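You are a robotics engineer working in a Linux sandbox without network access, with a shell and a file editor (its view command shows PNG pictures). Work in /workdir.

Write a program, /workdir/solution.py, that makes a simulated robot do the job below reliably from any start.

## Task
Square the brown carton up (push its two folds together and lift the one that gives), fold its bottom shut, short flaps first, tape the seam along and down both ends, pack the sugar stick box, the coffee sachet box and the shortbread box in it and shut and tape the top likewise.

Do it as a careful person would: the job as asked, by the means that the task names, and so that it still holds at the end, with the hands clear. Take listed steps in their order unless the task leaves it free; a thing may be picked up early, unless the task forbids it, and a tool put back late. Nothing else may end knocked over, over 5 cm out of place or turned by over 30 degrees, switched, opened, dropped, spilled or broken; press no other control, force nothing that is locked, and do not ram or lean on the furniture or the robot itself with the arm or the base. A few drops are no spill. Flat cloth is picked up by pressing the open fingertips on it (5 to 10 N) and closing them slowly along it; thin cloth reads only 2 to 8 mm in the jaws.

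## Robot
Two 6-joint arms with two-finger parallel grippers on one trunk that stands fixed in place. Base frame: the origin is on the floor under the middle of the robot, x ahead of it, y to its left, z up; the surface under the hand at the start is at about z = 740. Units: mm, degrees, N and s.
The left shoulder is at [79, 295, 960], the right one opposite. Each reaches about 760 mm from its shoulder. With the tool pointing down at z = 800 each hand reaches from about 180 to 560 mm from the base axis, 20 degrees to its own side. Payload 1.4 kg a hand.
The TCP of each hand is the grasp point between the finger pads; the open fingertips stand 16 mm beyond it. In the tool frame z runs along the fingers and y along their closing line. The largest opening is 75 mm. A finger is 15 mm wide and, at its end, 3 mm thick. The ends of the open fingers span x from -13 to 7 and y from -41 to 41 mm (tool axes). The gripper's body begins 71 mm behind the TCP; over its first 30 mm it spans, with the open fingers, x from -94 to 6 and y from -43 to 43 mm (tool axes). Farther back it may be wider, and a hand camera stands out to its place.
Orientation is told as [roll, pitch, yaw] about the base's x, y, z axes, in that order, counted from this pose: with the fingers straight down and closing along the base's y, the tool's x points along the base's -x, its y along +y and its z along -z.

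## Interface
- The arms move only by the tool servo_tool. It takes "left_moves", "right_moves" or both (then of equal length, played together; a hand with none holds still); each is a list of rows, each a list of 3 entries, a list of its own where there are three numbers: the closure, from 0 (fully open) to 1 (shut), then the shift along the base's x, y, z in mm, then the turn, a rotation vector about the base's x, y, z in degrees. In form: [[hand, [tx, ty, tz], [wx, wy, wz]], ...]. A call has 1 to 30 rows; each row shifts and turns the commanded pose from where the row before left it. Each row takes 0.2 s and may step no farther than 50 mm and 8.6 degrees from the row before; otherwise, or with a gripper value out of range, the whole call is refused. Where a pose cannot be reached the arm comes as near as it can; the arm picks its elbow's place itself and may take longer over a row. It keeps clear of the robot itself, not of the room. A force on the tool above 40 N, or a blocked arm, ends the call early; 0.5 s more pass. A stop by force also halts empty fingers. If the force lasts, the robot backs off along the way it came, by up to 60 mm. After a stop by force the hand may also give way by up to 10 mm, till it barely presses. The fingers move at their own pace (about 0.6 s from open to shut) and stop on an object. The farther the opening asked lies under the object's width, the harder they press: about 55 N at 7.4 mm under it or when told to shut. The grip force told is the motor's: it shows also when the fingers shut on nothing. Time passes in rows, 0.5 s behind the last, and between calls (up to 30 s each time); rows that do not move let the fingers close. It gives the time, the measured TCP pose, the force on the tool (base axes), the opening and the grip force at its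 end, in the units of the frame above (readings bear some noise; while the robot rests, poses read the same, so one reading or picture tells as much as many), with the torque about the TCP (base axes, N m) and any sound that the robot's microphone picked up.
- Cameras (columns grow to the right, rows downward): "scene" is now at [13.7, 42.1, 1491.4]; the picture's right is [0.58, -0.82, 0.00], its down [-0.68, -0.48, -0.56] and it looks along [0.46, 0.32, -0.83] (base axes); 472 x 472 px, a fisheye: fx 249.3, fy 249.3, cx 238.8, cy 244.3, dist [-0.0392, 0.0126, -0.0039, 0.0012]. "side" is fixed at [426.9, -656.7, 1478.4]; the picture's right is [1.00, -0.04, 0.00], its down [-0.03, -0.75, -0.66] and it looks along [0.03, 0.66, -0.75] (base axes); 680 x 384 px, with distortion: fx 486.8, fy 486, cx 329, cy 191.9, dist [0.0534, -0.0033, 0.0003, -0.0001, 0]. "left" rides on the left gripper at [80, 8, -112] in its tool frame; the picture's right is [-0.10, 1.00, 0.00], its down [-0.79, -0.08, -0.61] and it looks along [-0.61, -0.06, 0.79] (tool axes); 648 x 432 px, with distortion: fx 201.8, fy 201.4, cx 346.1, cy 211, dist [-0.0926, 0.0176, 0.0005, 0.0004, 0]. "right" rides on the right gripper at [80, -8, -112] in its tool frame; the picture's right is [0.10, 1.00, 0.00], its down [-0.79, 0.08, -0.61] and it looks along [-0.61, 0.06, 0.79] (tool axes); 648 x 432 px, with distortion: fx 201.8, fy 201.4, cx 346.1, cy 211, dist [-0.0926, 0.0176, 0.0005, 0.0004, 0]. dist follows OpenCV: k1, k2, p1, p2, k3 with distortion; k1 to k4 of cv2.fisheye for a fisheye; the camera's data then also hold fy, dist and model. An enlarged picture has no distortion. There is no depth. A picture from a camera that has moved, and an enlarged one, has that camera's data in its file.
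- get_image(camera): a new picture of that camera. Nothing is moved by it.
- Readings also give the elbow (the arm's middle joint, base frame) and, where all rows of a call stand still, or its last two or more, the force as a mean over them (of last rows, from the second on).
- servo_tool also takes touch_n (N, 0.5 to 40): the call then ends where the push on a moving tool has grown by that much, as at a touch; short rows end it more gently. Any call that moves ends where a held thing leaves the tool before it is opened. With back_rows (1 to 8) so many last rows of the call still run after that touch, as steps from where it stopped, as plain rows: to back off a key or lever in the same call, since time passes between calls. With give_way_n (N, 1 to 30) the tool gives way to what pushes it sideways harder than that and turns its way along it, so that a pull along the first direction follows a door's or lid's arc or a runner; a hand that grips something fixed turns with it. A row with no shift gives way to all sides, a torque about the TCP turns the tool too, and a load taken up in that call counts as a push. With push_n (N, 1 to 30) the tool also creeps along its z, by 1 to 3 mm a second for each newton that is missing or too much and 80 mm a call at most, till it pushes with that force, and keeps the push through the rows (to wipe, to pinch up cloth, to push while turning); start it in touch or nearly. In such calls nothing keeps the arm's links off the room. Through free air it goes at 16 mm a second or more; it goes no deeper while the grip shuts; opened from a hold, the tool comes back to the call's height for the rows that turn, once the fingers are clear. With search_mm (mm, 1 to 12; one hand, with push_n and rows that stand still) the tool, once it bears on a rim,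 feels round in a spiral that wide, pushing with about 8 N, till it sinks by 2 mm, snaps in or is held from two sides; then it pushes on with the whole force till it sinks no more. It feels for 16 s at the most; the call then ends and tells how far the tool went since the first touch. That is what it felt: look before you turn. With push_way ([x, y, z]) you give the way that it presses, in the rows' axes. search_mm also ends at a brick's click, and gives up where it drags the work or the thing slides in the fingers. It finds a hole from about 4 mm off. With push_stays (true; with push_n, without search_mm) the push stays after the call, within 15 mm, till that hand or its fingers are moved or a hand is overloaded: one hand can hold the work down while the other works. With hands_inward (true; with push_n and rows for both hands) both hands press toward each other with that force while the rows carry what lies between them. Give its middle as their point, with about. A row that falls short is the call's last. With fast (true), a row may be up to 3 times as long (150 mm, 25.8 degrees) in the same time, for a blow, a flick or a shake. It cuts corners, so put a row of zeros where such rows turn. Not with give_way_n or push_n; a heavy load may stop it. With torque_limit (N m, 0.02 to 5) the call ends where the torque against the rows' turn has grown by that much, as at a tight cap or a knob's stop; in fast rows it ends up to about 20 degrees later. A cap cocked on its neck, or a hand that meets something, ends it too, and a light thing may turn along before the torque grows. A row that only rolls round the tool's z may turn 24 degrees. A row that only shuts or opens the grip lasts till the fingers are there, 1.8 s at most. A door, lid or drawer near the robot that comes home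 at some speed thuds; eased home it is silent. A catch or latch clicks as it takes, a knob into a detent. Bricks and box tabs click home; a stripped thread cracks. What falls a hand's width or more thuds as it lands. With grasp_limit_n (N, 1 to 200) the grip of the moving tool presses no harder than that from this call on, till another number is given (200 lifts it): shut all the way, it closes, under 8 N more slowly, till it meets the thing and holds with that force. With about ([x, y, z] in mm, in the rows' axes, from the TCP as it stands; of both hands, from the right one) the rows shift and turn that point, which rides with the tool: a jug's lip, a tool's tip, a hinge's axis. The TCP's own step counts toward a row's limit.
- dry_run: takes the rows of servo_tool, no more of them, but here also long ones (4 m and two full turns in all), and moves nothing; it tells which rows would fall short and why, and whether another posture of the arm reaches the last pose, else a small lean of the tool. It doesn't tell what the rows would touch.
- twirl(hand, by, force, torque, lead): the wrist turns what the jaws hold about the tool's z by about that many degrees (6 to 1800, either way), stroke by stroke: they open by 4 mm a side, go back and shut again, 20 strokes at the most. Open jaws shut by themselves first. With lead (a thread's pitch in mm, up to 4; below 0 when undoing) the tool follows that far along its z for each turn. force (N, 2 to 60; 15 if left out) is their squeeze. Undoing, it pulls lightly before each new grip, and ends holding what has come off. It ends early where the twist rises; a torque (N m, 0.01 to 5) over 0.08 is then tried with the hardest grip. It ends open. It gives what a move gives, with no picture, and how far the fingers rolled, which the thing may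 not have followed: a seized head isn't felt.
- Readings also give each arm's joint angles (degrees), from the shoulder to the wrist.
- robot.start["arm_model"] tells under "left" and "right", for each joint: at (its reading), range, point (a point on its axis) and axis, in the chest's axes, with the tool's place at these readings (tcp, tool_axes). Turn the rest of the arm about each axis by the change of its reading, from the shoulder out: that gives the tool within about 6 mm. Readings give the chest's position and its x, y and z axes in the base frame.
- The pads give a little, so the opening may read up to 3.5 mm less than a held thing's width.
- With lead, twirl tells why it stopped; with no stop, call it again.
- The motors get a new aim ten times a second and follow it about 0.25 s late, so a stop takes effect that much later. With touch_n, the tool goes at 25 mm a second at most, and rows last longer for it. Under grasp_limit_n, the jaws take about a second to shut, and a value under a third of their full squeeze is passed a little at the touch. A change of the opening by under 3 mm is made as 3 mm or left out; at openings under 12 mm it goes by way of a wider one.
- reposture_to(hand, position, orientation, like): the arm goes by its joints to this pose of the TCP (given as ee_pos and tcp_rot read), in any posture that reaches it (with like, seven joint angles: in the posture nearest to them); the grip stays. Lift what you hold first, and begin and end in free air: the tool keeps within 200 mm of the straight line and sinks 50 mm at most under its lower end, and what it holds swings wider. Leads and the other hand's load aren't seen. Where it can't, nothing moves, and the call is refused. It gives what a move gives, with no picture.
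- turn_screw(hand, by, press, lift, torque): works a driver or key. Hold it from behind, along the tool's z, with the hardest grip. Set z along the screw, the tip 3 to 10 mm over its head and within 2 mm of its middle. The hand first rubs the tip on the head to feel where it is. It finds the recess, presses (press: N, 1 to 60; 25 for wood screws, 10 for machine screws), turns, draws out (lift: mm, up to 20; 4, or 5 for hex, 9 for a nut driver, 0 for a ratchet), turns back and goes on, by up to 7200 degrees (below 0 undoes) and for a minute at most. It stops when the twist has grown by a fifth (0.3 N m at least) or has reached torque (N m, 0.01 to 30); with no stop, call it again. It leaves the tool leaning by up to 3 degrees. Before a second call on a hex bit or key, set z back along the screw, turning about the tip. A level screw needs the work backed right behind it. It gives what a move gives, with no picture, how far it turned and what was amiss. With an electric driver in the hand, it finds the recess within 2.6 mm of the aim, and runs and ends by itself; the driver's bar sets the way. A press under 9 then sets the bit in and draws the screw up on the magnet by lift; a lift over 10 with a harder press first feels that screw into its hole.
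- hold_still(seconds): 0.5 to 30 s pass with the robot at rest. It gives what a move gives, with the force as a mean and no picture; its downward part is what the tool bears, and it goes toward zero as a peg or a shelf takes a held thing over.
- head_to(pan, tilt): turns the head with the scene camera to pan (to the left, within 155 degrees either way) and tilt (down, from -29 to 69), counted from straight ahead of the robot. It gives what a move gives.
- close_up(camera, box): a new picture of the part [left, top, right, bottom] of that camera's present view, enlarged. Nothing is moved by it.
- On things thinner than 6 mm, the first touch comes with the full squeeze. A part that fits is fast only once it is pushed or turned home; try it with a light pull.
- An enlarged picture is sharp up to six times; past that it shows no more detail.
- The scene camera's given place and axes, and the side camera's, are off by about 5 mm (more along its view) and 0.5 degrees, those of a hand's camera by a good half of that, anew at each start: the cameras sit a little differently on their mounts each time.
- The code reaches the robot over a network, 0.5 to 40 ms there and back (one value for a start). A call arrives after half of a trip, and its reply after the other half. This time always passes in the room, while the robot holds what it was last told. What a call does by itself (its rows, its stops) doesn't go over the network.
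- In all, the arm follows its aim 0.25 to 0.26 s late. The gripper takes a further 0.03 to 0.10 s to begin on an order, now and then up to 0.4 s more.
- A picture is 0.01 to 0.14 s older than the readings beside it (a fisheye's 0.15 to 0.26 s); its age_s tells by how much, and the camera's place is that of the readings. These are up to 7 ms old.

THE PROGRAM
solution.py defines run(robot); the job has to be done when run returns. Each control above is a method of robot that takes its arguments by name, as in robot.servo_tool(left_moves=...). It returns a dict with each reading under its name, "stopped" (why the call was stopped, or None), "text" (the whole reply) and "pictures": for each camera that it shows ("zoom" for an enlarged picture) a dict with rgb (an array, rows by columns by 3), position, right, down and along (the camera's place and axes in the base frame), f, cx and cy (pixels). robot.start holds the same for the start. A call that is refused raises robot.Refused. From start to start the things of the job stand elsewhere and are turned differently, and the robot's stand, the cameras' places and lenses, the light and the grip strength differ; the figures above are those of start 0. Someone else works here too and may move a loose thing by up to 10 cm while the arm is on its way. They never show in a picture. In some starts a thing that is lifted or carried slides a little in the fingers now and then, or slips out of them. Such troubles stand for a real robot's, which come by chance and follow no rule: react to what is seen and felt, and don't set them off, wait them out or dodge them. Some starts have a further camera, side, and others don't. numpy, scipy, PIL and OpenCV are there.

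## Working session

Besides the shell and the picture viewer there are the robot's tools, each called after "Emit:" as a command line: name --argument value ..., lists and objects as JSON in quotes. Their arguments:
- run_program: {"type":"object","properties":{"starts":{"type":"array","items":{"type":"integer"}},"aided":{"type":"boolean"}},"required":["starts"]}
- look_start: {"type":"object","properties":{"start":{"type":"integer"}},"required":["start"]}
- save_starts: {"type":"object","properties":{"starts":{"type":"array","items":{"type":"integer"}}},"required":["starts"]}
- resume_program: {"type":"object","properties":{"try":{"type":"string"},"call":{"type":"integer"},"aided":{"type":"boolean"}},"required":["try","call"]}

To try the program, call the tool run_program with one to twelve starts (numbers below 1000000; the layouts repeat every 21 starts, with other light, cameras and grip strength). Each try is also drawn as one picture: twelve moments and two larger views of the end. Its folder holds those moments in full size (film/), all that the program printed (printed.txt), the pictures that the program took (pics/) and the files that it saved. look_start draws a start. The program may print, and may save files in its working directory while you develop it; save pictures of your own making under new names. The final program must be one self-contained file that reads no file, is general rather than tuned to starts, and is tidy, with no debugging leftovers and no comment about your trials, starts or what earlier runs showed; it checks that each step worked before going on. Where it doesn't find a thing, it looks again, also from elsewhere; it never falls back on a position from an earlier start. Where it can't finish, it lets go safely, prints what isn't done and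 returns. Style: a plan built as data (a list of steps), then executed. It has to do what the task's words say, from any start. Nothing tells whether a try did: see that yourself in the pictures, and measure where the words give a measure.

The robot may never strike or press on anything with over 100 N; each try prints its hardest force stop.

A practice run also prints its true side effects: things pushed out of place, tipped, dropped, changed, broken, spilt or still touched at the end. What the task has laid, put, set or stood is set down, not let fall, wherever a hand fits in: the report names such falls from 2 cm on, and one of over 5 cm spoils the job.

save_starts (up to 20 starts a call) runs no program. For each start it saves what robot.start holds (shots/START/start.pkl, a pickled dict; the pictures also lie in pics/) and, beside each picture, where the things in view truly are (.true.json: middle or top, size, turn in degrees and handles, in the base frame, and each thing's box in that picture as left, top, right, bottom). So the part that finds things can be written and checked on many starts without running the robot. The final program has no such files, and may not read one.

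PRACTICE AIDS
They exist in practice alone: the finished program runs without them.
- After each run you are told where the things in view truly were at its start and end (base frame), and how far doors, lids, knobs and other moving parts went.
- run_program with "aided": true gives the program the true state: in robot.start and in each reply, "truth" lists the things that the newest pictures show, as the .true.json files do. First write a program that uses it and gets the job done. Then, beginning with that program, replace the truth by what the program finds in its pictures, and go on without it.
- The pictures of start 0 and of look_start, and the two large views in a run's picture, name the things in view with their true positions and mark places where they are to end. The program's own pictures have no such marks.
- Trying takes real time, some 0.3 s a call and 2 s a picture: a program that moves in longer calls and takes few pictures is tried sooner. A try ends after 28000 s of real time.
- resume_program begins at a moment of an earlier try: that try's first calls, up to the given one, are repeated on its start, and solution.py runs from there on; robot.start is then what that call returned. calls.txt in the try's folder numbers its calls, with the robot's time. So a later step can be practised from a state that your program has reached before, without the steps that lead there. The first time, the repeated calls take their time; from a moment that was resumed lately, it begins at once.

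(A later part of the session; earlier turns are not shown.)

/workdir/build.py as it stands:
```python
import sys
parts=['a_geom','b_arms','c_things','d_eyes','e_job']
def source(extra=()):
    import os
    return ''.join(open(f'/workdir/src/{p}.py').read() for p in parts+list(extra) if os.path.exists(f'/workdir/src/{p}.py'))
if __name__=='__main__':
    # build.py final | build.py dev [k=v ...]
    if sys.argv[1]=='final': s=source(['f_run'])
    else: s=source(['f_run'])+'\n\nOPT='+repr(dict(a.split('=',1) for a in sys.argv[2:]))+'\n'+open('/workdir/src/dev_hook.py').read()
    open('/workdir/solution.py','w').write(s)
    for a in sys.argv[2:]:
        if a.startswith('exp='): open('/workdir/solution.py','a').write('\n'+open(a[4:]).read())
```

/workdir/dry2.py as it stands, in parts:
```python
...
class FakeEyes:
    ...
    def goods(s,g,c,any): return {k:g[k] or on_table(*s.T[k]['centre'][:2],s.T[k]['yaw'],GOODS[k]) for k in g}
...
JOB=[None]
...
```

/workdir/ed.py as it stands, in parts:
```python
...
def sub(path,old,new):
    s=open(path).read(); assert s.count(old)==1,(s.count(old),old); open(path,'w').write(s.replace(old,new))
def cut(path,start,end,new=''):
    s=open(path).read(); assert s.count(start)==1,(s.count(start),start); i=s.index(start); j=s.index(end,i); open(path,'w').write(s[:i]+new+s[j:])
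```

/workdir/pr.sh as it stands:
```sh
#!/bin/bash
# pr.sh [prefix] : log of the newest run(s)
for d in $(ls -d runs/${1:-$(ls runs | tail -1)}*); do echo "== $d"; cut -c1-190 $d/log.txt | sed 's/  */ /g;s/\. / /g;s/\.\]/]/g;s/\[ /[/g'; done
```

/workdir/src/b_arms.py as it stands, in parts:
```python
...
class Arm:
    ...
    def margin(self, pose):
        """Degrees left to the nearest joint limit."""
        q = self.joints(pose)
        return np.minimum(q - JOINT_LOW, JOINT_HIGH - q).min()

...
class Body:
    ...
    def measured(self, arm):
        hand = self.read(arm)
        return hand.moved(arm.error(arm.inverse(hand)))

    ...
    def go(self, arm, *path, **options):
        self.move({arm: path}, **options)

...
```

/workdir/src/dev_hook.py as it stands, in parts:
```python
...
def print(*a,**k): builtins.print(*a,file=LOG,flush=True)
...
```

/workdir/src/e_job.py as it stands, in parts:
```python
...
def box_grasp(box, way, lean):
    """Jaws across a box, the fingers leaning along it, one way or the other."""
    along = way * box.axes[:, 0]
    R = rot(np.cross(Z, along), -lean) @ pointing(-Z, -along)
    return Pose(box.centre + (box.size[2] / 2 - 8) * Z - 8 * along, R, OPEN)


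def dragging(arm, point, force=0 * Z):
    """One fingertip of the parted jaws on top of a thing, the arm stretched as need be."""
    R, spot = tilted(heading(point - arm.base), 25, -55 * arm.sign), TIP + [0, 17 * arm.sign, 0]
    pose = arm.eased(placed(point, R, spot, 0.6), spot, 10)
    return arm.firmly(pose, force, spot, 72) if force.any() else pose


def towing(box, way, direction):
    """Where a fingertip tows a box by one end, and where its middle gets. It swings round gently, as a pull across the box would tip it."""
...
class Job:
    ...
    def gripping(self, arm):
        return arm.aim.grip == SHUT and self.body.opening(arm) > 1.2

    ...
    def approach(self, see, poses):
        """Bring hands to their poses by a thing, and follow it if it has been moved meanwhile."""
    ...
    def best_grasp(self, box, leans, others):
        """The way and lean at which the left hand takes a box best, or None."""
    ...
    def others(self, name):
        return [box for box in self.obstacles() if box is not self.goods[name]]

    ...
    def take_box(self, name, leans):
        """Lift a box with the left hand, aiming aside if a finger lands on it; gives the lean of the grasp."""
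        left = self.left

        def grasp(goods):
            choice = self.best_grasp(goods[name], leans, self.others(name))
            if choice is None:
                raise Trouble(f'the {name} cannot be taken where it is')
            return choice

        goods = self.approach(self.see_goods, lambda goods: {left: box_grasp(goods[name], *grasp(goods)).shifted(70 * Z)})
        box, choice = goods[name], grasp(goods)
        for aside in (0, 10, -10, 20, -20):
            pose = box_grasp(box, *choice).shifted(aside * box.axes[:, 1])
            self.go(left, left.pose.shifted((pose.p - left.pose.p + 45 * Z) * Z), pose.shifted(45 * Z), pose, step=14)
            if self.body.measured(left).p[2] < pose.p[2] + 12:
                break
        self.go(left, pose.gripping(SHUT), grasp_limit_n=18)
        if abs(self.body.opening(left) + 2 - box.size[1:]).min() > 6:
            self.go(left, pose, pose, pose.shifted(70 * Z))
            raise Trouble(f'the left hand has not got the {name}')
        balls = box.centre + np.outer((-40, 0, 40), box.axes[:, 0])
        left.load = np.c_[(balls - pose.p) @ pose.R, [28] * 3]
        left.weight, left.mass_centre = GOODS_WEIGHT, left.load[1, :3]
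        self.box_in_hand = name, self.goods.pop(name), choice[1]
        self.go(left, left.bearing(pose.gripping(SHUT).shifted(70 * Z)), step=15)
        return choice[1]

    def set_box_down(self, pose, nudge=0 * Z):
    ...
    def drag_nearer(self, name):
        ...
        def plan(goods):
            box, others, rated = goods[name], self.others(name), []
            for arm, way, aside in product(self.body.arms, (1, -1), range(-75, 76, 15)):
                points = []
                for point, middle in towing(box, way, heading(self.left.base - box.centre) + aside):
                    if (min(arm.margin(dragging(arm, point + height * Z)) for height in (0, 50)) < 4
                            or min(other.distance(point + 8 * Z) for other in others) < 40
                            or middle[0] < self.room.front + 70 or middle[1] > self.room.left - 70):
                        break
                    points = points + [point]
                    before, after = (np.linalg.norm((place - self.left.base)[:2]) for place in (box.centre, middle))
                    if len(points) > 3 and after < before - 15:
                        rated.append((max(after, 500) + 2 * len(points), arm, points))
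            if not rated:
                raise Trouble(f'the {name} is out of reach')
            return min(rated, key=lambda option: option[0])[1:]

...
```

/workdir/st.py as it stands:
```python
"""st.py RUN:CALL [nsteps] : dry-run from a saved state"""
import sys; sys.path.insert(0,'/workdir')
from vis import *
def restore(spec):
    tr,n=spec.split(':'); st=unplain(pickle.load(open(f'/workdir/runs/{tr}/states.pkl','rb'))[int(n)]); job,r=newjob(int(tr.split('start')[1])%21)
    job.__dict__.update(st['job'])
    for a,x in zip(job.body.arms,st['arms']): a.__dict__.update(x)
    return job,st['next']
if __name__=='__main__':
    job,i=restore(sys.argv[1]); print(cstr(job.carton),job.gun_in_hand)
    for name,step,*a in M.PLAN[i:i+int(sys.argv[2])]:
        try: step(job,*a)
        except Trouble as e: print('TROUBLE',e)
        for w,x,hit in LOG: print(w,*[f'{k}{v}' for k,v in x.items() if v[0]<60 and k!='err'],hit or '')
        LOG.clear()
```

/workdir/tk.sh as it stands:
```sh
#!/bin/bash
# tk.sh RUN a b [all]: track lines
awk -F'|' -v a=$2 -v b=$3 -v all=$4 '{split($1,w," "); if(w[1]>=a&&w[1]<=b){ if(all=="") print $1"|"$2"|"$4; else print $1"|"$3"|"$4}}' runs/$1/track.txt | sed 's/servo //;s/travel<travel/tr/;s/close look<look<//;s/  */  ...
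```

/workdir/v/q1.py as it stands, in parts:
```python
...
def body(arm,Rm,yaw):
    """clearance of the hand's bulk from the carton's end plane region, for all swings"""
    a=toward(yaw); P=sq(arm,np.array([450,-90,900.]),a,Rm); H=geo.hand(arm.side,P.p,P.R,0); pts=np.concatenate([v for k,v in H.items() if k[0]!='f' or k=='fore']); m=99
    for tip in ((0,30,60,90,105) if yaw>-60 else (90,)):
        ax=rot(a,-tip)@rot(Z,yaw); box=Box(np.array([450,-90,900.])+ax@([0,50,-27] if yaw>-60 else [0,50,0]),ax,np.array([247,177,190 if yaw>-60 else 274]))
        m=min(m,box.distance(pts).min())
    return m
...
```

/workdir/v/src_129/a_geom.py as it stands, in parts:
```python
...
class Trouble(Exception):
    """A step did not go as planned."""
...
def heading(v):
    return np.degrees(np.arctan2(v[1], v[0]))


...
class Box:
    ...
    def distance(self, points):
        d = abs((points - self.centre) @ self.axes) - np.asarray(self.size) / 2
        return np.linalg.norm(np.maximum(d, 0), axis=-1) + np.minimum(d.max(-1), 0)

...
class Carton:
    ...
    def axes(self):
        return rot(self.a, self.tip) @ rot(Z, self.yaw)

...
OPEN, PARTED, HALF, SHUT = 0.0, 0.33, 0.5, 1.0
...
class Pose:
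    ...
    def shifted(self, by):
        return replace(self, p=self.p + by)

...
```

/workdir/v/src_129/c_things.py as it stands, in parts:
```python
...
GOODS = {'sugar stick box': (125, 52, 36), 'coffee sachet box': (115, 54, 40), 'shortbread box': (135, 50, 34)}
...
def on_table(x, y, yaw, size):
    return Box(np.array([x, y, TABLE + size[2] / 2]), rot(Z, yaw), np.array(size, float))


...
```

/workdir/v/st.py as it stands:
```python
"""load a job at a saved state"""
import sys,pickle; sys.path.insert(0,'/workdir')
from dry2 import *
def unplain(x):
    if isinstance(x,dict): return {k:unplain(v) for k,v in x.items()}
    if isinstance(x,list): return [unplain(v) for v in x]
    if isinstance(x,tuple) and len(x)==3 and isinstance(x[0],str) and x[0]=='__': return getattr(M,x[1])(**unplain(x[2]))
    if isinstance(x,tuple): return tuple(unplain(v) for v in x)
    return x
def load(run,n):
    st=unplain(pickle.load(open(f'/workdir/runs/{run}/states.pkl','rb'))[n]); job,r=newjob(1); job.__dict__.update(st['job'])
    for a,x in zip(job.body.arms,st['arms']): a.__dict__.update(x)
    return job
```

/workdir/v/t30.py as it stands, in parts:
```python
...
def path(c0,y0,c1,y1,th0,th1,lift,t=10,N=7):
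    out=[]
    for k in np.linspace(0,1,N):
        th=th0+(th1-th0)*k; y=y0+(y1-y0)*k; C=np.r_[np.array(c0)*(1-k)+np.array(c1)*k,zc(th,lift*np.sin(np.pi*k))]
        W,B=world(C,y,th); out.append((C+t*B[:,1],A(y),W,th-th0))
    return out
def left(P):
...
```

View /workdir/v/a.png

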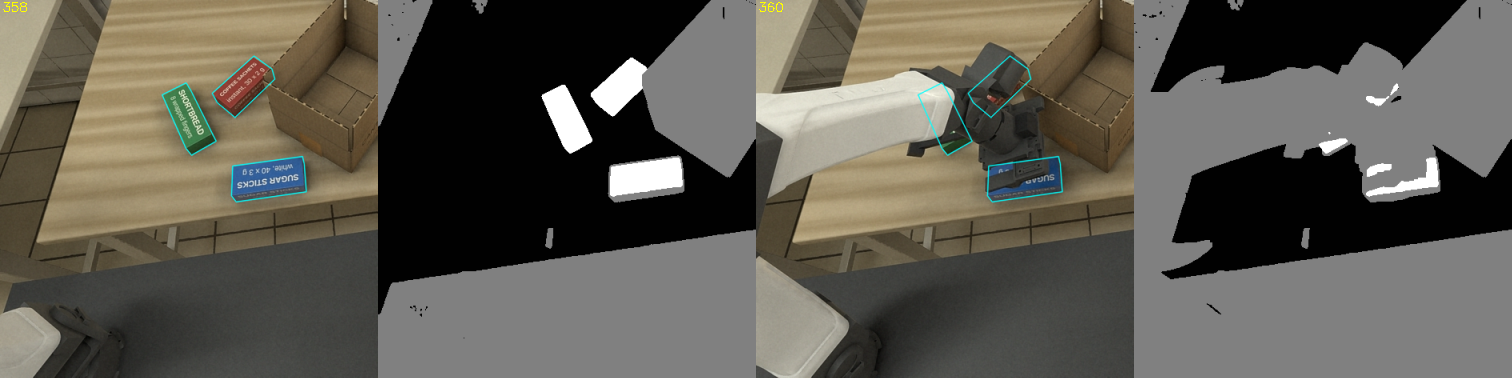

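```bash
cd /workdir; grep -h "!!.*left the tool" runs/1[0-3]*/log.txt runs/[6-9]*/log.txt | sed 's/:[0-9]*//g' | awk '{print $3,$4}' | sort | uniq -c; grep -l "!!.*left the tool" runs/1[0-3]*/log.txt | tr '\n' ' '; echo; grep "moved \[" runs/1[12]*/log.txt runs/13*/log.txt | cut -c1-110 | tail -32; sed -n '/^LENGTH/,/^class Carton/p' src/a_geom.py | head -30
```

```text
      1 ['lift_gun', 'f']
      1 ['take_box', 'carry_aside']
runs/111_start3/log.txt runs/114_start1/log.txt 
runs/116_start7/log.txt:   see 17 goods  cof moved [-9.6 32.9]
runs/116_start7/log.txt:   see 37 goods  sho moved [-79.1  29. ]
runs/116_start8/log.txt:   see 40 goods  sho moved [-13.9  66. ]
runs/116_start9/log.txt:   see 48 goods  cof moved [-30.4  26.4]  sho moved [-137.7   31.7]
runs/116_start9/log.txt:   see 56 goods  sho moved [-44.6  -1.1]
runs/118_start5/log.txt:   see 33 goods  sho moved [-85.2  64.2]
runs/118_start5/log.txt:   see 41 goods  cof moved [-139.7   65.5]
runs/118_start7/log.txt:   see 33 goods  sho moved [-102.3   51. ]
runs/119_start5/log.txt:   see 28 goods  sug moved [ 40.4 -65.7]
runs/119_start5/log.txt:   see 55 goods  sho moved [-88.4  65.5]
runs/119_start5/log.txt:   see 81 goods  cof moved [-161.8   12.1]
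runs/119_start7/log.txt:   see 33 goods  sho moved [-103.9   50.5]
runs/119_start8/log.txt:   see 40 goods  sho moved [  2.1 -61.9]
runs/119_start9/log.txt:   see 27 goods  sug moved [  7.8 -97.2]
runs/119_start9/log.txt:   see 76 goods  sho moved [-128.4   95.4]
runs/122_start10/log.txt:   see 371 goods cof [  1.5 -15.1   0.6] cof moved [-10.   54.3]
runs/122_start5/log.txt:   see 33 goods  sho moved [-86.7  63.9]
runs/122_start5/log.txt:   see 41 goods  cof moved [-133.3   64.7]
runs/127_start11/log.txt:   see 374 goods  sug moved [18.1 32.6]
runs/127_start12/log.txt:   see 738 goods  sho moved [-34.2  47.8]
runs/127_start12/log.txt:   see 746 goods  sho moved [-27.9  49.2]
runs/127_start12/log.txt:   see 754 goods  sho moved [-30.7  49.7]
runs/127_start12/log.txt:   see 762 goods  sho moved [-33.4  50.2]
runs/127_start14/log.txt:   see 121 goods  sho moved [-26.   16.3]
runs/127_start14/log.txt:   see 167 goods  sug moved [-39.  -85.6]
runs/127_start4/log.txt:   see 377 goods  sug moved [30.4 43.7]
runs/130_start14/log.txt:   see 128 goods  sho moved [-111.2   76.1]
runs/130_start14/log.txt:   see 177 goods  sug moved [-74.8 168.8]
runs/130_start14/log.txt:   see 187 goods  sug moved [-99.4  92.3]
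runs/130_start14/log.txt:   see 197 goods  sho moved [-1.4 43.6]
runs/133_start14/log.txt:   see 127 goods  sho moved [-107.5   74.5]
runs/133_start17/log.txt:   see 358 goods  cof moved [ 56.9 -47.2]
LENGTH, WIDTH, BOARD, FLAP = 240.0, 170.0, 3.5, 86.0
LONG_HINGE, SHORT_HINGE = 51.0, 47.0
SIDES = ('left', 'right', 'front', 'back')


@dataclass
class Flap:
    hinge: np.ndarray
    up: np.ndarray
    inward: np.ndarray

    def along(self, angle):
        c, s = cos_sin(angle)
        return self.up * c + self.inward * s

    def outward(self, angle):
        c, s = cos_sin(angle)
        return self.up * s - self.inward * c


@dataclass
class Carton:
```

```bash
cd /workdir; sed -n '/^class Pose/,$p' src/a_geom.py
```

```text
class Pose:
    """Where a hand is to be, how far shut, and the force and torque it is to exert there."""
    p: np.ndarray
    R: np.ndarray
    grip: float = SHUT
    wrench: np.ndarray = field(default_factory=lambda: np.zeros(6))

    def shifted(self, by):
        return replace(self, p=self.p + by)

    def moved(self, twist):
        return replace(self, p=self.p + twist[:3], R=turned(twist[3:]) @ self.R)

    def backed(self, by):
        return self.shifted(-by * self.R[:, 2])

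    def gripping(self, grip):
        return replace(self, grip=grip)

    def pushing(self, force, at=TIP):
        return replace(self, wrench=self.wrench + np.r_[force, np.cross(self.R @ at / 1000, force)])

    def relaxed(self):
        return replace(self, wrench=np.zeros(6))


def pointing(z, x):
    z = unit(z)
    x = unit(x - z * (x @ z))
    return np.c_[x, np.cross(z, x), z]


def tilted(direction, tilt, roll=0.0):
    """Fingers tilted from straight down toward a heading, then rolled about themselves."""
    return rot(Z, direction) @ rot(Y, -tilt) @ DOWN @ rot(Z, roll)


def placed(point, R, spot=TIP, grip=SHUT):
    """The pose that has a spot of the hand at a point."""
    return Pose(point - R @ spot, R, grip)


def finger_outline(lengths):
    share = (16 - np.array(lengths, float)) / 81
    return np.array([[x, y, 16 - 81 * k] for k in share for x in (-8 - 86 * k, 7 - k) for y in (-3 - 6 * k, 3 + 6 * k)])


FINGERS = finger_outline(np.linspace(16, -40, 29))
FINGERTIP = finger_outline([16, 10])


def touching(point, direction, R):
    """Shut fingertips just touching a surface at a point, coming along a direction."""
    pose = placed(point, R, np.array([0, 0, 13.0]))
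    return pose.shifted(-direction * ((pose.p + FINGERTIP @ R.T - point) @ direction).max())


def pinching(flap, angle, offset, slant, radius=62):
    """Jaws astride a flap, offset along its hinge and slanted along it (a vector as long as the angle)."""
    c, s = cos_sin(np.linalg.norm(slant))
    along, way = flap.along(angle), unit(slant)
    return Pose(flap.hinge + radius * along + offset, pointing(way * s - along * c, -way * c - along * s))


def pressing(flap, angle, radius, offset, R, force=0.0, gap=0.0, grip=SHUT):
    """Fingers on the outside of a flap; the force is that which it would take near the flap's rim."""
    along, out = flap.along(angle), flap.outward(angle)
    pose = placed(flap.hinge + radius * along + offset, R, TIP, grip)
    outline = FINGERS + np.sign(FINGERS) * Y * JAWS * (1 - grip) / 2
    points = pose.p + outline @ R.T - flap.hinge
    heights = np.where(points @ along < FLAP, points @ out, np.inf)
    first = heights.argmin()
    return pose.shifted(out * (1 + gap - heights[first])).pushing(-out * force * 72 / (points[first] @ along), outline[first])
```

```bash
cd /workdir; cp -r src v/src_133; ./pr.sh 133_start14 | cut -c1-170 | head -50; ./tk.sh 133_start14 104 175 all | awk 'NR%1==0' | cut -c1-170 | sed 's/red\[[^ ]* //'
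```

```text
== runs/133_start14
 see 9 calibrate [0.9 -0.1 1.8] [0.09, -0.05, -0.43]
 see 10 room 340.0 402.0 [(array([930., -210]), np.float64(420.0))]
 see 13 gun err [-5.9 6.4 -0.2]
0 #13 t=9 look round: (496,-254) yaw -95 tip 90 al 2 
 see 16 gun err [-5.2 7.1 0.3]
 see 56 gun err [-5.3 7.1 0.4]
 hand left 12 0.88 [0.9 -1.8 1.5 -4.1 -0.6 -0.3] [13 9 9 15 24 15 16 17 19 16 14 17]
1 #56 t=63 calibrate the left hand: (496,-254) yaw -95 tip 90 al 2 
 see 59 gun err [-5.3 7.1 0.4]
 see 101 gun err [-5.3 7.1 0.4]
 hand right 12 0.91 [-0.2 0.2 0.7 1 0.2 3.3] [6 6 5 12 9 11 10 8 5 9 10 13]
2 #101 t=137 calibrate the right hand: (496,-254) yaw -95 tip 90 al 2 
 see 127 goods sho moved [-107.5 74.5]
 stop 133 stopped in row 11 (left hand): the arm was blocked (hand on something outside); the commanded pose is now the 
 stop 134 stopped in row 17 (left hand): the arm was blocked (hand on something outside); the commanded pose is now the 
 !! 134 ['drag_nearer:1442', 'tidy_goods:1461'] stopped in row 17 (left hand): the arm was blocked (hand on 
FAILED set the goods ready: stopped in row 17 (left hand): the arm was blocked (hand on something outside); the commanded pose is now the measured one | 134 (496,-254) ya
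Could not set the goods ready: stopped in row 17 (left hand): the arm was blocked (hand on something outside); the commanded pose is now the measured one.
 stop 152 stopped in row 11 (left hand): the arm was blocked (hand on something outside); the commanded pose is now the 
 stop 153 stopped in row 17 (left hand): the arm was blocked (hand on something outside); the commanded pose is now the 
 !! 153 ['drag_nearer:1442', 'tidy_goods:1461'] stopped in row 17 (left hand): the arm was blocked (hand on 
FAILED set the goods ready: stopped in row 17 (left hand): the arm was blocked (hand on something outside); the commanded pose is now the measured one | 153 (496,-254) ya
Could not set the goods ready: stopped in row 17 (left hand): the arm was blocked (hand on something outside); the commanded pose is now the measured one.
FAILED set the goods ready: the left hand cannot reach [697 -119 796] | 191 (505,-223) yaw -89 tip 90 al 2 
Could not set the goods ready: the left hand cannot reach [697 -119 796].
 stop 207 stopped in row 11 (left hand): the arm was blocked (hand on something outside); the commanded pose is now the 
FAILED set the goods ready: the left hand cannot reach [701 -111 796] | 249 (487,-184) yaw -72 tip 90 al 2 
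Could not set the goods ready: the left hand cannot reach [701 -111 796].
FAILED set the goods ready: the left hand cannot reach [700 -111 796] | 276 (485,-184) yaw -71 tip 90 al 2 
Could not set the goods ready: the left hand cannot reach [700 -111 796].
Not done: set the goods ready, slide the carton into place, square the carton up, stand the carton bottom up, lay the tape gun ready, fold the left bottom flap, fold the 
104 tr<approach | sug[718,-134,758]-38 cof[550,93,760]-94 sho[672,132,757]129 | l[551,98,846]75 r[258,-510,975]75
105 repos stay<anchor<travel | sug[718,-134,758]-38 cof[550,93,760]-94 sho[672,132,757]129 | l[548,100,842]75 r[258,-510,975]75
106 goods | sug[718,-134,758]-38 cof[550,93,760]-94 sho[672,132,757]129 | l[548,100,842]75 r[258,-510,975]75
107 take_box<tidy_goods | sug[718,-134,758]-38 cof[550,93,760]-94 sho[672,132,757]129 | l[549,101,775]75 r[258,-510,975]75
108 take_box<tidy_goods | sug[718,-134,758]-38 cof[539,93,760]-94 sho[672,132,757]129 | l[549,102,772]51 r[258,-510,975]75
109 take_box<tidy_goods | sug[718,-134,758]-38 cof[538,92,829]-94 sho[672,132,757]129 | l[550,99,843]50 r[258,-510,975]75
110 tr<put_box | sug[718,-134,758]-38 cof[411,193,834]-90 sho[672,132,757]129 | l[415,206,844]50 r[258,-510,975]75
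111 settle<set_box_down<put_box | sug[718,-134,758]-38 cof[412,194,814]-89 sho[672,132,757]129 | l[416,206,823]50 r[258,-510,975]75
112 settle<set_box_down<put_box | sug[718,-134,758]-38 cof[410,196,807]-89 sho[672,132,757]129 | l[414,209,817]50 r[258,-510,975]75
113 set_box_down<put_box<tidy_goods | sug[718,-134,758]-38 cof[408,198,760]-89 sho[672,132,757]129 | l[412,210,770]50 r[258,-510,975]75
114 set_box_down<put_box<tidy_goods | sug[718,-134,758]-38 cof[408,198,760]-89 sho[672,132,757]129 | l[416,210,813]64 r[258,-510,975]75
115 tr<park | sug[718,-134,758]-38 cof[408,198,760]-89 sho[672,132,757]129 | l[261,520,978]74 r[258,-510,975]75
116 tr<park | sug[718,-134,758]-38 cof[408,198,760]-89 sho[672,132,757]129 | l[262,520,978]74 r[258,-519,980]75
117 repos stay<anchor<travel | sug[718,-134,758]-38 cof[408,198,760]-89 sho[672,132,757]129 | l[262,520,978]74 r[260,-519,980]75
118 goods | sug[718,-134,758]-38 cof[408,198,760]-89 sho[672,132,757]129 | l[262,520,978]74 r[260,-519,980]75
119 goods | sug[718,-134,758]-38 cof[408,198,760]-89 sho[672,132,757]129 | l[262,520,978]74 r[260,-519,980]75
120 tr<approach | sug[718,-134,758]-38 cof[408,198,760]-89 sho[672,132,757]129 | l[649,176,846]30 r[260,-519,980]75
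121 goods | sug[718,-134,758]-38 cof[408,198,760]-89 sho[672,132,757]129 | l[649,176,846]30 r[260,-519,980]75
122 settle<drag_nearer<tidy_goods | sug[718,-134,758]-38 cof[408,198,760]-89 sho[672,132,757]129 | l[652,177,822]30 r[260,-519,980]75
123 drag_nearer<tidy_goods | sug[718,-134,758]-38 cof[408,198,760]-89 sho[672,132,756]129 | l[646,175,794]29 r[260,-519,980]75
124 drag_nearer<tidy_goods | sug[718,-134,758]-38 cof[408,198,760]-89 sho[562,207,756]136 | l[525,254,793]29 r[260,-519,980]75
125 drag_nearer<tidy_goods | sug[718,-134,758]-38 cof[408,198,760]-89 sho[562,207,757]136 | l[516,255,841]30 r[260,-519,980]75
126 tr<park | sug[718,-134,758]-38 cof[408,198,760]-89 sho[562,207,757]136 | l[261,521,980]75 r[260,-519,980]75
127 goods | sug[718,-134,758]-38 cof[408,198,760]-89 sho[562,207,757]136 | l[261,521,980]75 r[260,-519,980]75
128 goods | sug[718,-134,758]-38 cof[408,198,760]-89 sho[562,207,757]136 | l[261,521,980]75 r[260,-519,980]75
129 tr<approach | sug[718,-134,758]-38 cof[408,198,760]-89 sho[562,207,757]136 | l[717,148,898]30 r[260,-519,980]75
130 tr<approach | sug[718,-134,758]-38 cof[408,198,760]-89 sho[562,207,757]136 | l[679,-101,847]30 r[260,-519,980]75
131 goods | sug[718,-134,758]-38 cof[408,198,760]-89 sho[562,207,757]136 | l[679,-101,847]30 r[260,-519,980]75
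132 settle<drag_nearer<tidy_goods | sug[718,-134,758]-38 cof[408,198,760]-89 sho[562,207,757]136 | l[676,-103,817]30 r[260,-520,980]75
133 drag_nearer<tidy_goods | sug[721,-135,758]-38 cof[408,198,760]-89 sho[562,207,757]136 | l[681,-104,809]30 r[260,-520,980]75
134 drag_nearer<tidy_goods | sug[722,-136,758]-38 cof[408,198,760]-89 sho[562,207,757]136 | l[682,-106,811]30 r[260,-520,980]75
135 get_i post_mortem | sug[722,-136,758]-38 cof[408,198,760]-89 sho[562,207,757]136 | l[682,-106,811]30 r[260,-520,980]75
136 close post_mortem | sug[722,-136,758]-38 cof[408,198,760]-89 sho[562,207,757]136 | l[682,-106,811]30 r[260,-520,980]75
137 get_i post_mortem | sug[722,-136,758]-38 cof[408,198,760]-89 sho[562,207,757]136 | l[682,-106,811]30 r[260,-520,980]75
138 close post_mortem | sug[722,-136,758]-38 cof[408,198,760]-89 sho[562,207,757]136 | l[682,-106,811]30 r[260,-520,980]75
139 let_go | sug[722,-136,758]-38 cof[408,198,760]-89 sho[562,207,757]136 | l[681,-106,807]30 r[232,-508,1042]75
140 let_go | sug[722,-136,758]-38 cof[408,198,760]-89 sho[562,207,757]136 | l[616,-61,798]30 r[233,-508,1042]75
141 tr<park | sug[722,-136,758]-38 cof[408,198,760]-89 sho[562,207,757]136 | l[510,471,924]74 r[233,-508,1042]75
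142 tr<park | sug[722,-136,758]-38 cof[408,198,760]-89 sho[562,207,757]136 | l[255,525,968]74 r[233,-508,1043]75
143 repos stay<anchor<travel | sug[722,-136,758]-38 cof[408,198,760]-89 sho[562,207,757]136 | l[259,520,978]74 r[233,-508,1043]75
144 tr<park | sug[722,-136,758]-38 cof[408,198,760]-89 sho[562,207,757]136 | l[260,520,977]74 r[261,-520,982]75
145 repos stay<anchor<travel | sug[722,-136,758]-38 cof[408,198,760]-89 sho[562,207,757]136 | l[260,520,977]74 r[261,-520,982]75
146 goods | sug[722,-136,758]-38 cof[408,198,760]-89 sho[562,207,757]136 | l[260,520,977]74 r[261,-520,982]75
147 goods | sug[722,-136,758]-38 cof[408,198,760]-89 sho[562,207,757]136 | l[260,520,977]74 r[261,-520,982]75
148 tr<approach | sug[722,-136,758]-38 cof[408,198,760]-89 sho[562,207,757]136 | l[719,166,902]30 r[260,-520,982]75
149 tr<approach | sug[722,-136,758]-38 cof[408,198,760]-89 sho[562,207,757]136 | l[677,-103,847]30 r[260,-520,982]75
150 goods | sug[722,-136,758]-38 cof[408,198,760]-89 sho[562,207,757]136 | l[677,-103,847]30 r[260,-520,982]75
151 settle<drag_nearer<tidy_goods | sug[722,-136,758]-38 cof[408,198,760]-89 sho[562,207,757]136 | l[676,-104,820]30 r[260,-520,982]75
152 drag_nearer<tidy_goods | sug[723,-137,758]-38 cof[408,198,760]-89 sho[562,207,757]136 | l[681,-107,808]30 r[260,-520,982]75
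153 drag_nearer<tidy_goods | sug[724,-137,758]-38 cof[408,198,760]-89 sho[562,207,757]136 | l[682,-107,809]30 r[260,-520,982]75
154 get_i post_mortem | sug[724,-137,758]-38 cof[408,198,760]-89 sho[562,207,757]136 | l[682,-107,809]30 r[260,-520,982]75
155 close post_mortem | sug[724,-137,758]-38 cof[408,198,760]-89 sho[562,207,757]136 | l[682,-107,809]30 r[260,-520,982]75
156 get_i post_mortem | sug[724,-137,758]-38 cof[408,198,760]-89 sho[562,207,757]136 | l[682,-107,809]30 r[260,-520,982]75
157 close post_mortem | sug[724,-137,758]-38 cof[408,198,760]-89 sho[562,207,757]136 | l[682,-107,809]30 r[260,-520,982]75
158 let_go | sug[724,-137,758]-38 cof[408,198,760]-89 sho[562,207,757]136 | l[681,-107,806]30 r[234,-507,1042]75
159 let_go | sug[724,-137,758]-38 cof[408,198,760]-89 sho[562,207,757]136 | l[616,-63,791]30 r[234,-508,1042]75
160 tr<park | sug[724,-137,758]-38 cof[408,198,760]-89 sho[562,207,757]136 | l[544,453,913]75 r[234,-508,1042]75
161 tr<park | sug[724,-137,758]-38 cof[408,198,760]-89 sho[562,207,757]136 | l[257,526,967]75 r[234,-508,1043]75
162 repos stay<anchor<travel | sug[724,-137,758]-38 cof[408,198,760]-89 sho[562,207,757]136 | l[259,521,977]75 r[234,-508,1042]75
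163 tr<park | sug[724,-137,758]-38 cof[408,198,760]-89 sho[562,207,757]136 | l[259,520,977]75 r[260,-520,982]75
164 repos stay<anchor<travel | sug[724,-137,758]-38 cof[408,198,760]-89 sho[562,207,757]136 | l[259,520,977]75 r[260,-520,982]75
165 goods | sug[724,-137,758]-38 cof[408,198,760]-89 sho[562,207,757]136 | l[259,520,977]75 r[260,-520,982]75
166 goods | sug[724,-137,758]-38 cof[408,198,760]-89 sho[562,207,757]136 | l[259,520,977]75 r[260,-520,982]75
167 tr<approach | sug[724,-137,758]-38 cof[408,198,760]-89 sho[562,207,757]136 | l[723,168,901]30 r[260,-520,981]75
168 tr<approach | sug[724,-137,758]-38 cof[408,198,760]-89 sho[562,207,757]136 | l[679,-105,845]30 r[260,-520,981]75
169 goods | sug[724,-137,758]-38 cof[408,198,760]-89 sho[562,207,757]136 | l[679,-105,845]30 r[260,-520,981]75
170 settle<drag_nearer<tidy_goods | sug[724,-137,758]-38 cof[408,198,760]-89 sho[562,207,757]136 | l[678,-104,818]30 r[260,-520,981]75
171 drag_nearer<tidy_goods | sug[724,-137,758]-38 cof[408,198,760]-89 sho[562,207,757]136 | l[674,-101,775]30 r[260,-520,981]75
172 drag_nearer<tidy_goods | sug[724,-137,758]-38 cof[408,198,760]-89 sho[562,207,757]136 | l[636,78,765]30 r[260,-519,981]75
173 drag_nearer<tidy_goods | sug[724,-137,758]-38 cof[408,198,760]-89 sho[562,207,757]136 | l[647,83,840]30 r[260,-520,981]75
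174 tr<park | sug[724,-137,758]-38 cof[408,198,760]-89 sho[562,207,757]136 | l[263,524,980]75 r[260,-520,981]75
175 goods | sug[724,-137,758]-38 cof[408,198,760]-89 sho[562,207,757]136 | l[263,524,980]75 r[260,-520,981]75
```

View /workdir/shots/14/pics/000_scene.png

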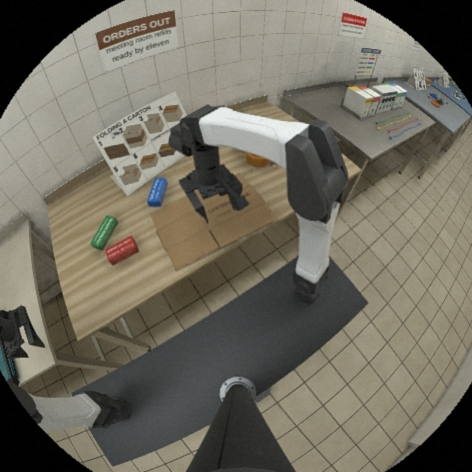

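```bash
cd /workdir/v; cat > t1.py <<'E'
from st import *
job=load('133_start14',101); JOB[:]=[job]
job.goods['coffee sachet box']=on_table(408,198,-89,GOODS['coffee sachet box']); job.goods['shortbread box']=on_table(562,207,136,GOODS['shortbread box'])
name='sugar stick box'; box=job.goods[name]; others=job.others(name); print(box.centre,job.room,job.carton)
for arm, way, aside in product(job.body.arms, (1, -1), range(-75, 76, 15)):
    points=[]; why=''
    for point, middle in towing(box, way, heading(job.left.base - box.centre) + aside):
        m=min(arm.margin(dragging(arm, point + height * Z)) for height in (0, 50)); d=min(other.distance(point + 8 * Z) for other in others)
        if m<4 or d<40: why=f'm{m:.0f} d{d:.0f}'; break
        points.append(point); mid=middle
    if len(points)>2:
        T=[np.degrees(np.arccos(-dragging(arm,p).R[2,2])) for p in points]; F=[dragging(arm,p,-8*Z).wrench[2] for p in points]
        print(arm.side,way,aside,len(points),why,points[0].round(),mid.round(),np.linalg.norm((mid-job.left.base)[:2]).round(),'tilt',round(T[0]),round(max(T)),'F',round(max(F),1))
E
python3 t1.py
```

```text
[ 713.9 -132.3  758. ] Room(front=np.float64(340.0), left=np.float64(402.0), fixtures=[Box(centre=array([ 930., -210.,  845.]), axes=array([[1., 0., 0.],
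       [0., 1., 0.],
       [0., 0., 1.]]), size=array([150., 420., 210.]))]) Carton(x=494.9605778384382, y=-253.60396904519934, yaw=-94.84671242215816, tip=90, corner=2, floored=False, flaps={'left': 0.0, 'right': 0.0, 'front': 0.0, 'back': 0.0})
left 1 -75 11  [ 679. -117.  776.] [719.  39. 776.] 709.0 tilt 75 75 F -5.5
left 1 -60 11  [ 679. -117.  776.] [687.  45. 776.] 677.0 tilt 75 75 F -5.5
left 1 -45 11  [ 680. -117.  776.] [649.  44. 776.] 642.0 tilt 75 75 F -5.5
left 1 -30 3 m11 d38 [ 682. -115.  776.] [ 688. -106.  776.] 748.0 tilt 75 75 F -5.5
right 1 -75 10 m-175 d144 [ 679. -117.  776.] [713.  20. 776.] 711.0 tilt 39 75 F -5.3
right 1 -60 11  [ 679. -117.  776.] [687.  45. 776.] 677.0 tilt 39 65 F -5.6
right 1 -45 11  [ 680. -117.  776.] [649.  44. 776.] 642.0 tilt 39 51 F -6.5
right 1 -30 3 m13 d38 [ 682. -115.  776.] [ 688. -106.  776.] 748.0 tilt 39 39 F -7.9
right -1 -75 4 m-185 d47 [ 738. -162.  776.] [ 757. -140.  776.] 824.0 tilt 51 73 F -5.4
right -1 -60 4 m-185 d47 [ 738. -162.  776.] [ 757. -140.  776.] 824.0 tilt 51 73 F -5.4
right -1 -45 4 m-185 d47 [ 738. -162.  776.] [ 757. -140.  776.] 824.0 tilt 51 73 F -5.4
right -1 -30 4 m-185 d47 [ 738. -162.  776.] [ 757. -140.  776.] 824.0 tilt 51 73 F -5.4
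right -1 -15 4 m-185 d47 [ 738. -162.  776.] [ 757. -140.  776.] 824.0 tilt 51 73 F -5.4
right -1 0 9 m16 d38 [ 748. -147.  776.] [ 695. -241.  776.] 834.0 tilt 55 55 F -6.3
right -1 15 9 m16 d38 [ 748. -147.  776.] [ 695. -241.  776.] 834.0 tilt 55 55 F -6.3
right -1 30 9 m16 d38 [ 748. -147.  776.] [ 695. -241.  776.] 834.0 tilt 55 55 F -6.3
right -1 45 9 m16 d38 [ 748. -147.  776.] [ 695. -241.  776.] 834.0 tilt 55 55 F -6.3
right -1 60 10 m14 d32 [ 748. -147.  776.] [ 681. -255.  776.] 832.0 tilt 55 55 F -6.3
right -1 75 10 m12 d38 [ 748. -147.  776.] [ 685. -263.  776.] 841.0 tilt 55 55 F -6.3
```

```bash
cd /workdir; cat > v/p1.py <<'E'
import sys; sys.path.insert(0,'/workdir')
from ed import *
sub(J,"""                        rated.append((max(after, 500) + 2 * len(points), arm, points))""","""                        stretch = np.linalg.norm(points - arm.base, axis=1).max()
                        rated.append((max(after, 500) + max(stretch, 650) + 2 * len(points), arm, points))""")
cut(J,"        def grasp(goods):\n            choice = self.best_grasp","        self.go(left, pose.gripping(SHUT), grasp_limit_n=18)","""        def choice(goods):
            way_and_lean = self.best_grasp(goods[name], leans, self.others(name))
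            if way_and_lean is None:
                raise Trouble(f'the {name} cannot be taken where it is')
            return way_and_lean

        def above(height, goods):
            return {left: box_grasp(goods[name], *choice(goods)).shifted(height * Z)}

        self.approach(self.see_goods, partial(above, 75))
        for aside in (0, 10, -10, 20, -20):
            self.go(left, above(45, self.goods)[left], step=10)
            goods = self.approach(self.see_goods, partial(above, 45))
            box, (way, lean) = goods[name], choice(goods)
            pose = box_grasp(box, way, lean).shifted(aside * box.axes[:, 1])
            self.go(left, pose.shifted(45 * Z), pose, step=14)
            if self.body.measured(left).p[2] < pose.p[2] + 12:
                break
""")
sub(J,"self.goods.pop(name), choice[1]","self.goods.pop(name), lean")
sub(J,"        return choice[1]\n","        return lean\n")
E
cat ed.py; python3 v/p1.py; sed -n '/def take_box/,/def set_box_down/p' src/e_job.py
```

```text
G,B,T,E,J,R=['/workdir/src/'+p+'.py' for p in ('a_geom','b_arms','c_things','d_eyes','e_job','f_run')]
def sub(path,old,new):
    s=open(path).read(); assert s.count(old)==1,(s.count(old),old); open(path,'w').write(s.replace(old,new))
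def cut(path,start,end,new=''):
    s=open(path).read(); assert s.count(start)==1,(s.count(start),start); i=s.index(start); j=s.index(end,i); open(path,'w').write(s[:i]+new+s[j:])
    def take_box(self, name, leans):
        """Lift a box with the left hand, aiming aside if a finger lands on it; gives the lean of the grasp."""
        left = self.left

        def choice(goods):
            way_and_lean = self.best_grasp(goods[name], leans, self.others(name))
            if way_and_lean is None:
                raise Trouble(f'the {name} cannot be taken where it is')
            return way_and_lean

        def above(height, goods):
            return {left: box_grasp(goods[name], *choice(goods)).shifted(height * Z)}

        self.approach(self.see_goods, partial(above, 75))
        for aside in (0, 10, -10, 20, -20):
            self.go(left, above(45, self.goods)[left], step=10)
            goods = self.approach(self.see_goods, partial(above, 45))
            box, (way, lean) = goods[name], choice(goods)
            pose = box_grasp(box, way, lean).shifted(aside * box.axes[:, 1])
            self.go(left, pose.shifted(45 * Z), pose, step=14)
            if self.body.measured(left).p[2] < pose.p[2] + 12:
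                break
        self.go(left, pose.gripping(SHUT), grasp_limit_n=18)
        if abs(self.body.opening(left) + 2 - box.size[1:]).min() > 6:
            self.go(left, pose, pose, pose.shifted(70 * Z))
            raise Trouble(f'the left hand has not got the {name}')
        balls = box.centre + np.outer((-40, 0, 40), box.axes[:, 0])
        left.load = np.c_[(balls - pose.p) @ pose.R, [28] * 3]
        left.weight, left.mass_centre = GOODS_WEIGHT, left.load[1, :3]
        self.box_in_hand = name, self.goods.pop(name), lean
        self.go(left, left.bearing(pose.gripping(SHUT).shifted(70 * Z)), step=15)
        return lean

    def set_box_down(self, pose, nudge=0 * Z):
```

```bash
cd /workdir; python3 build.py dev; python3 dry2.py 5 14 2>&1 | tail -12 | cut -c1-200
```

```text
14 look round t=10
   hand left 12 1 [0. 0. 0. 0. 0. 0.] [0.]
14 calibrate the left hand t=54
   hand right 12 1 [0. 0. 0. 0. 0. 0.] [0.]
14 calibrate the right hand t=108
    carry coffee sachet box [550.  93.] -> [415. 200.] -90
    drag shortbread box [672. 132.] -> [560.1 232.3]
    drag sugar stick box [ 718. -134.] -> [661.6  52. ]
    drag sugar stick box [661.6  52. ] -> [552.7 146.2]
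14 set the goods ready t=195
14 slide the carton into place t=215
```

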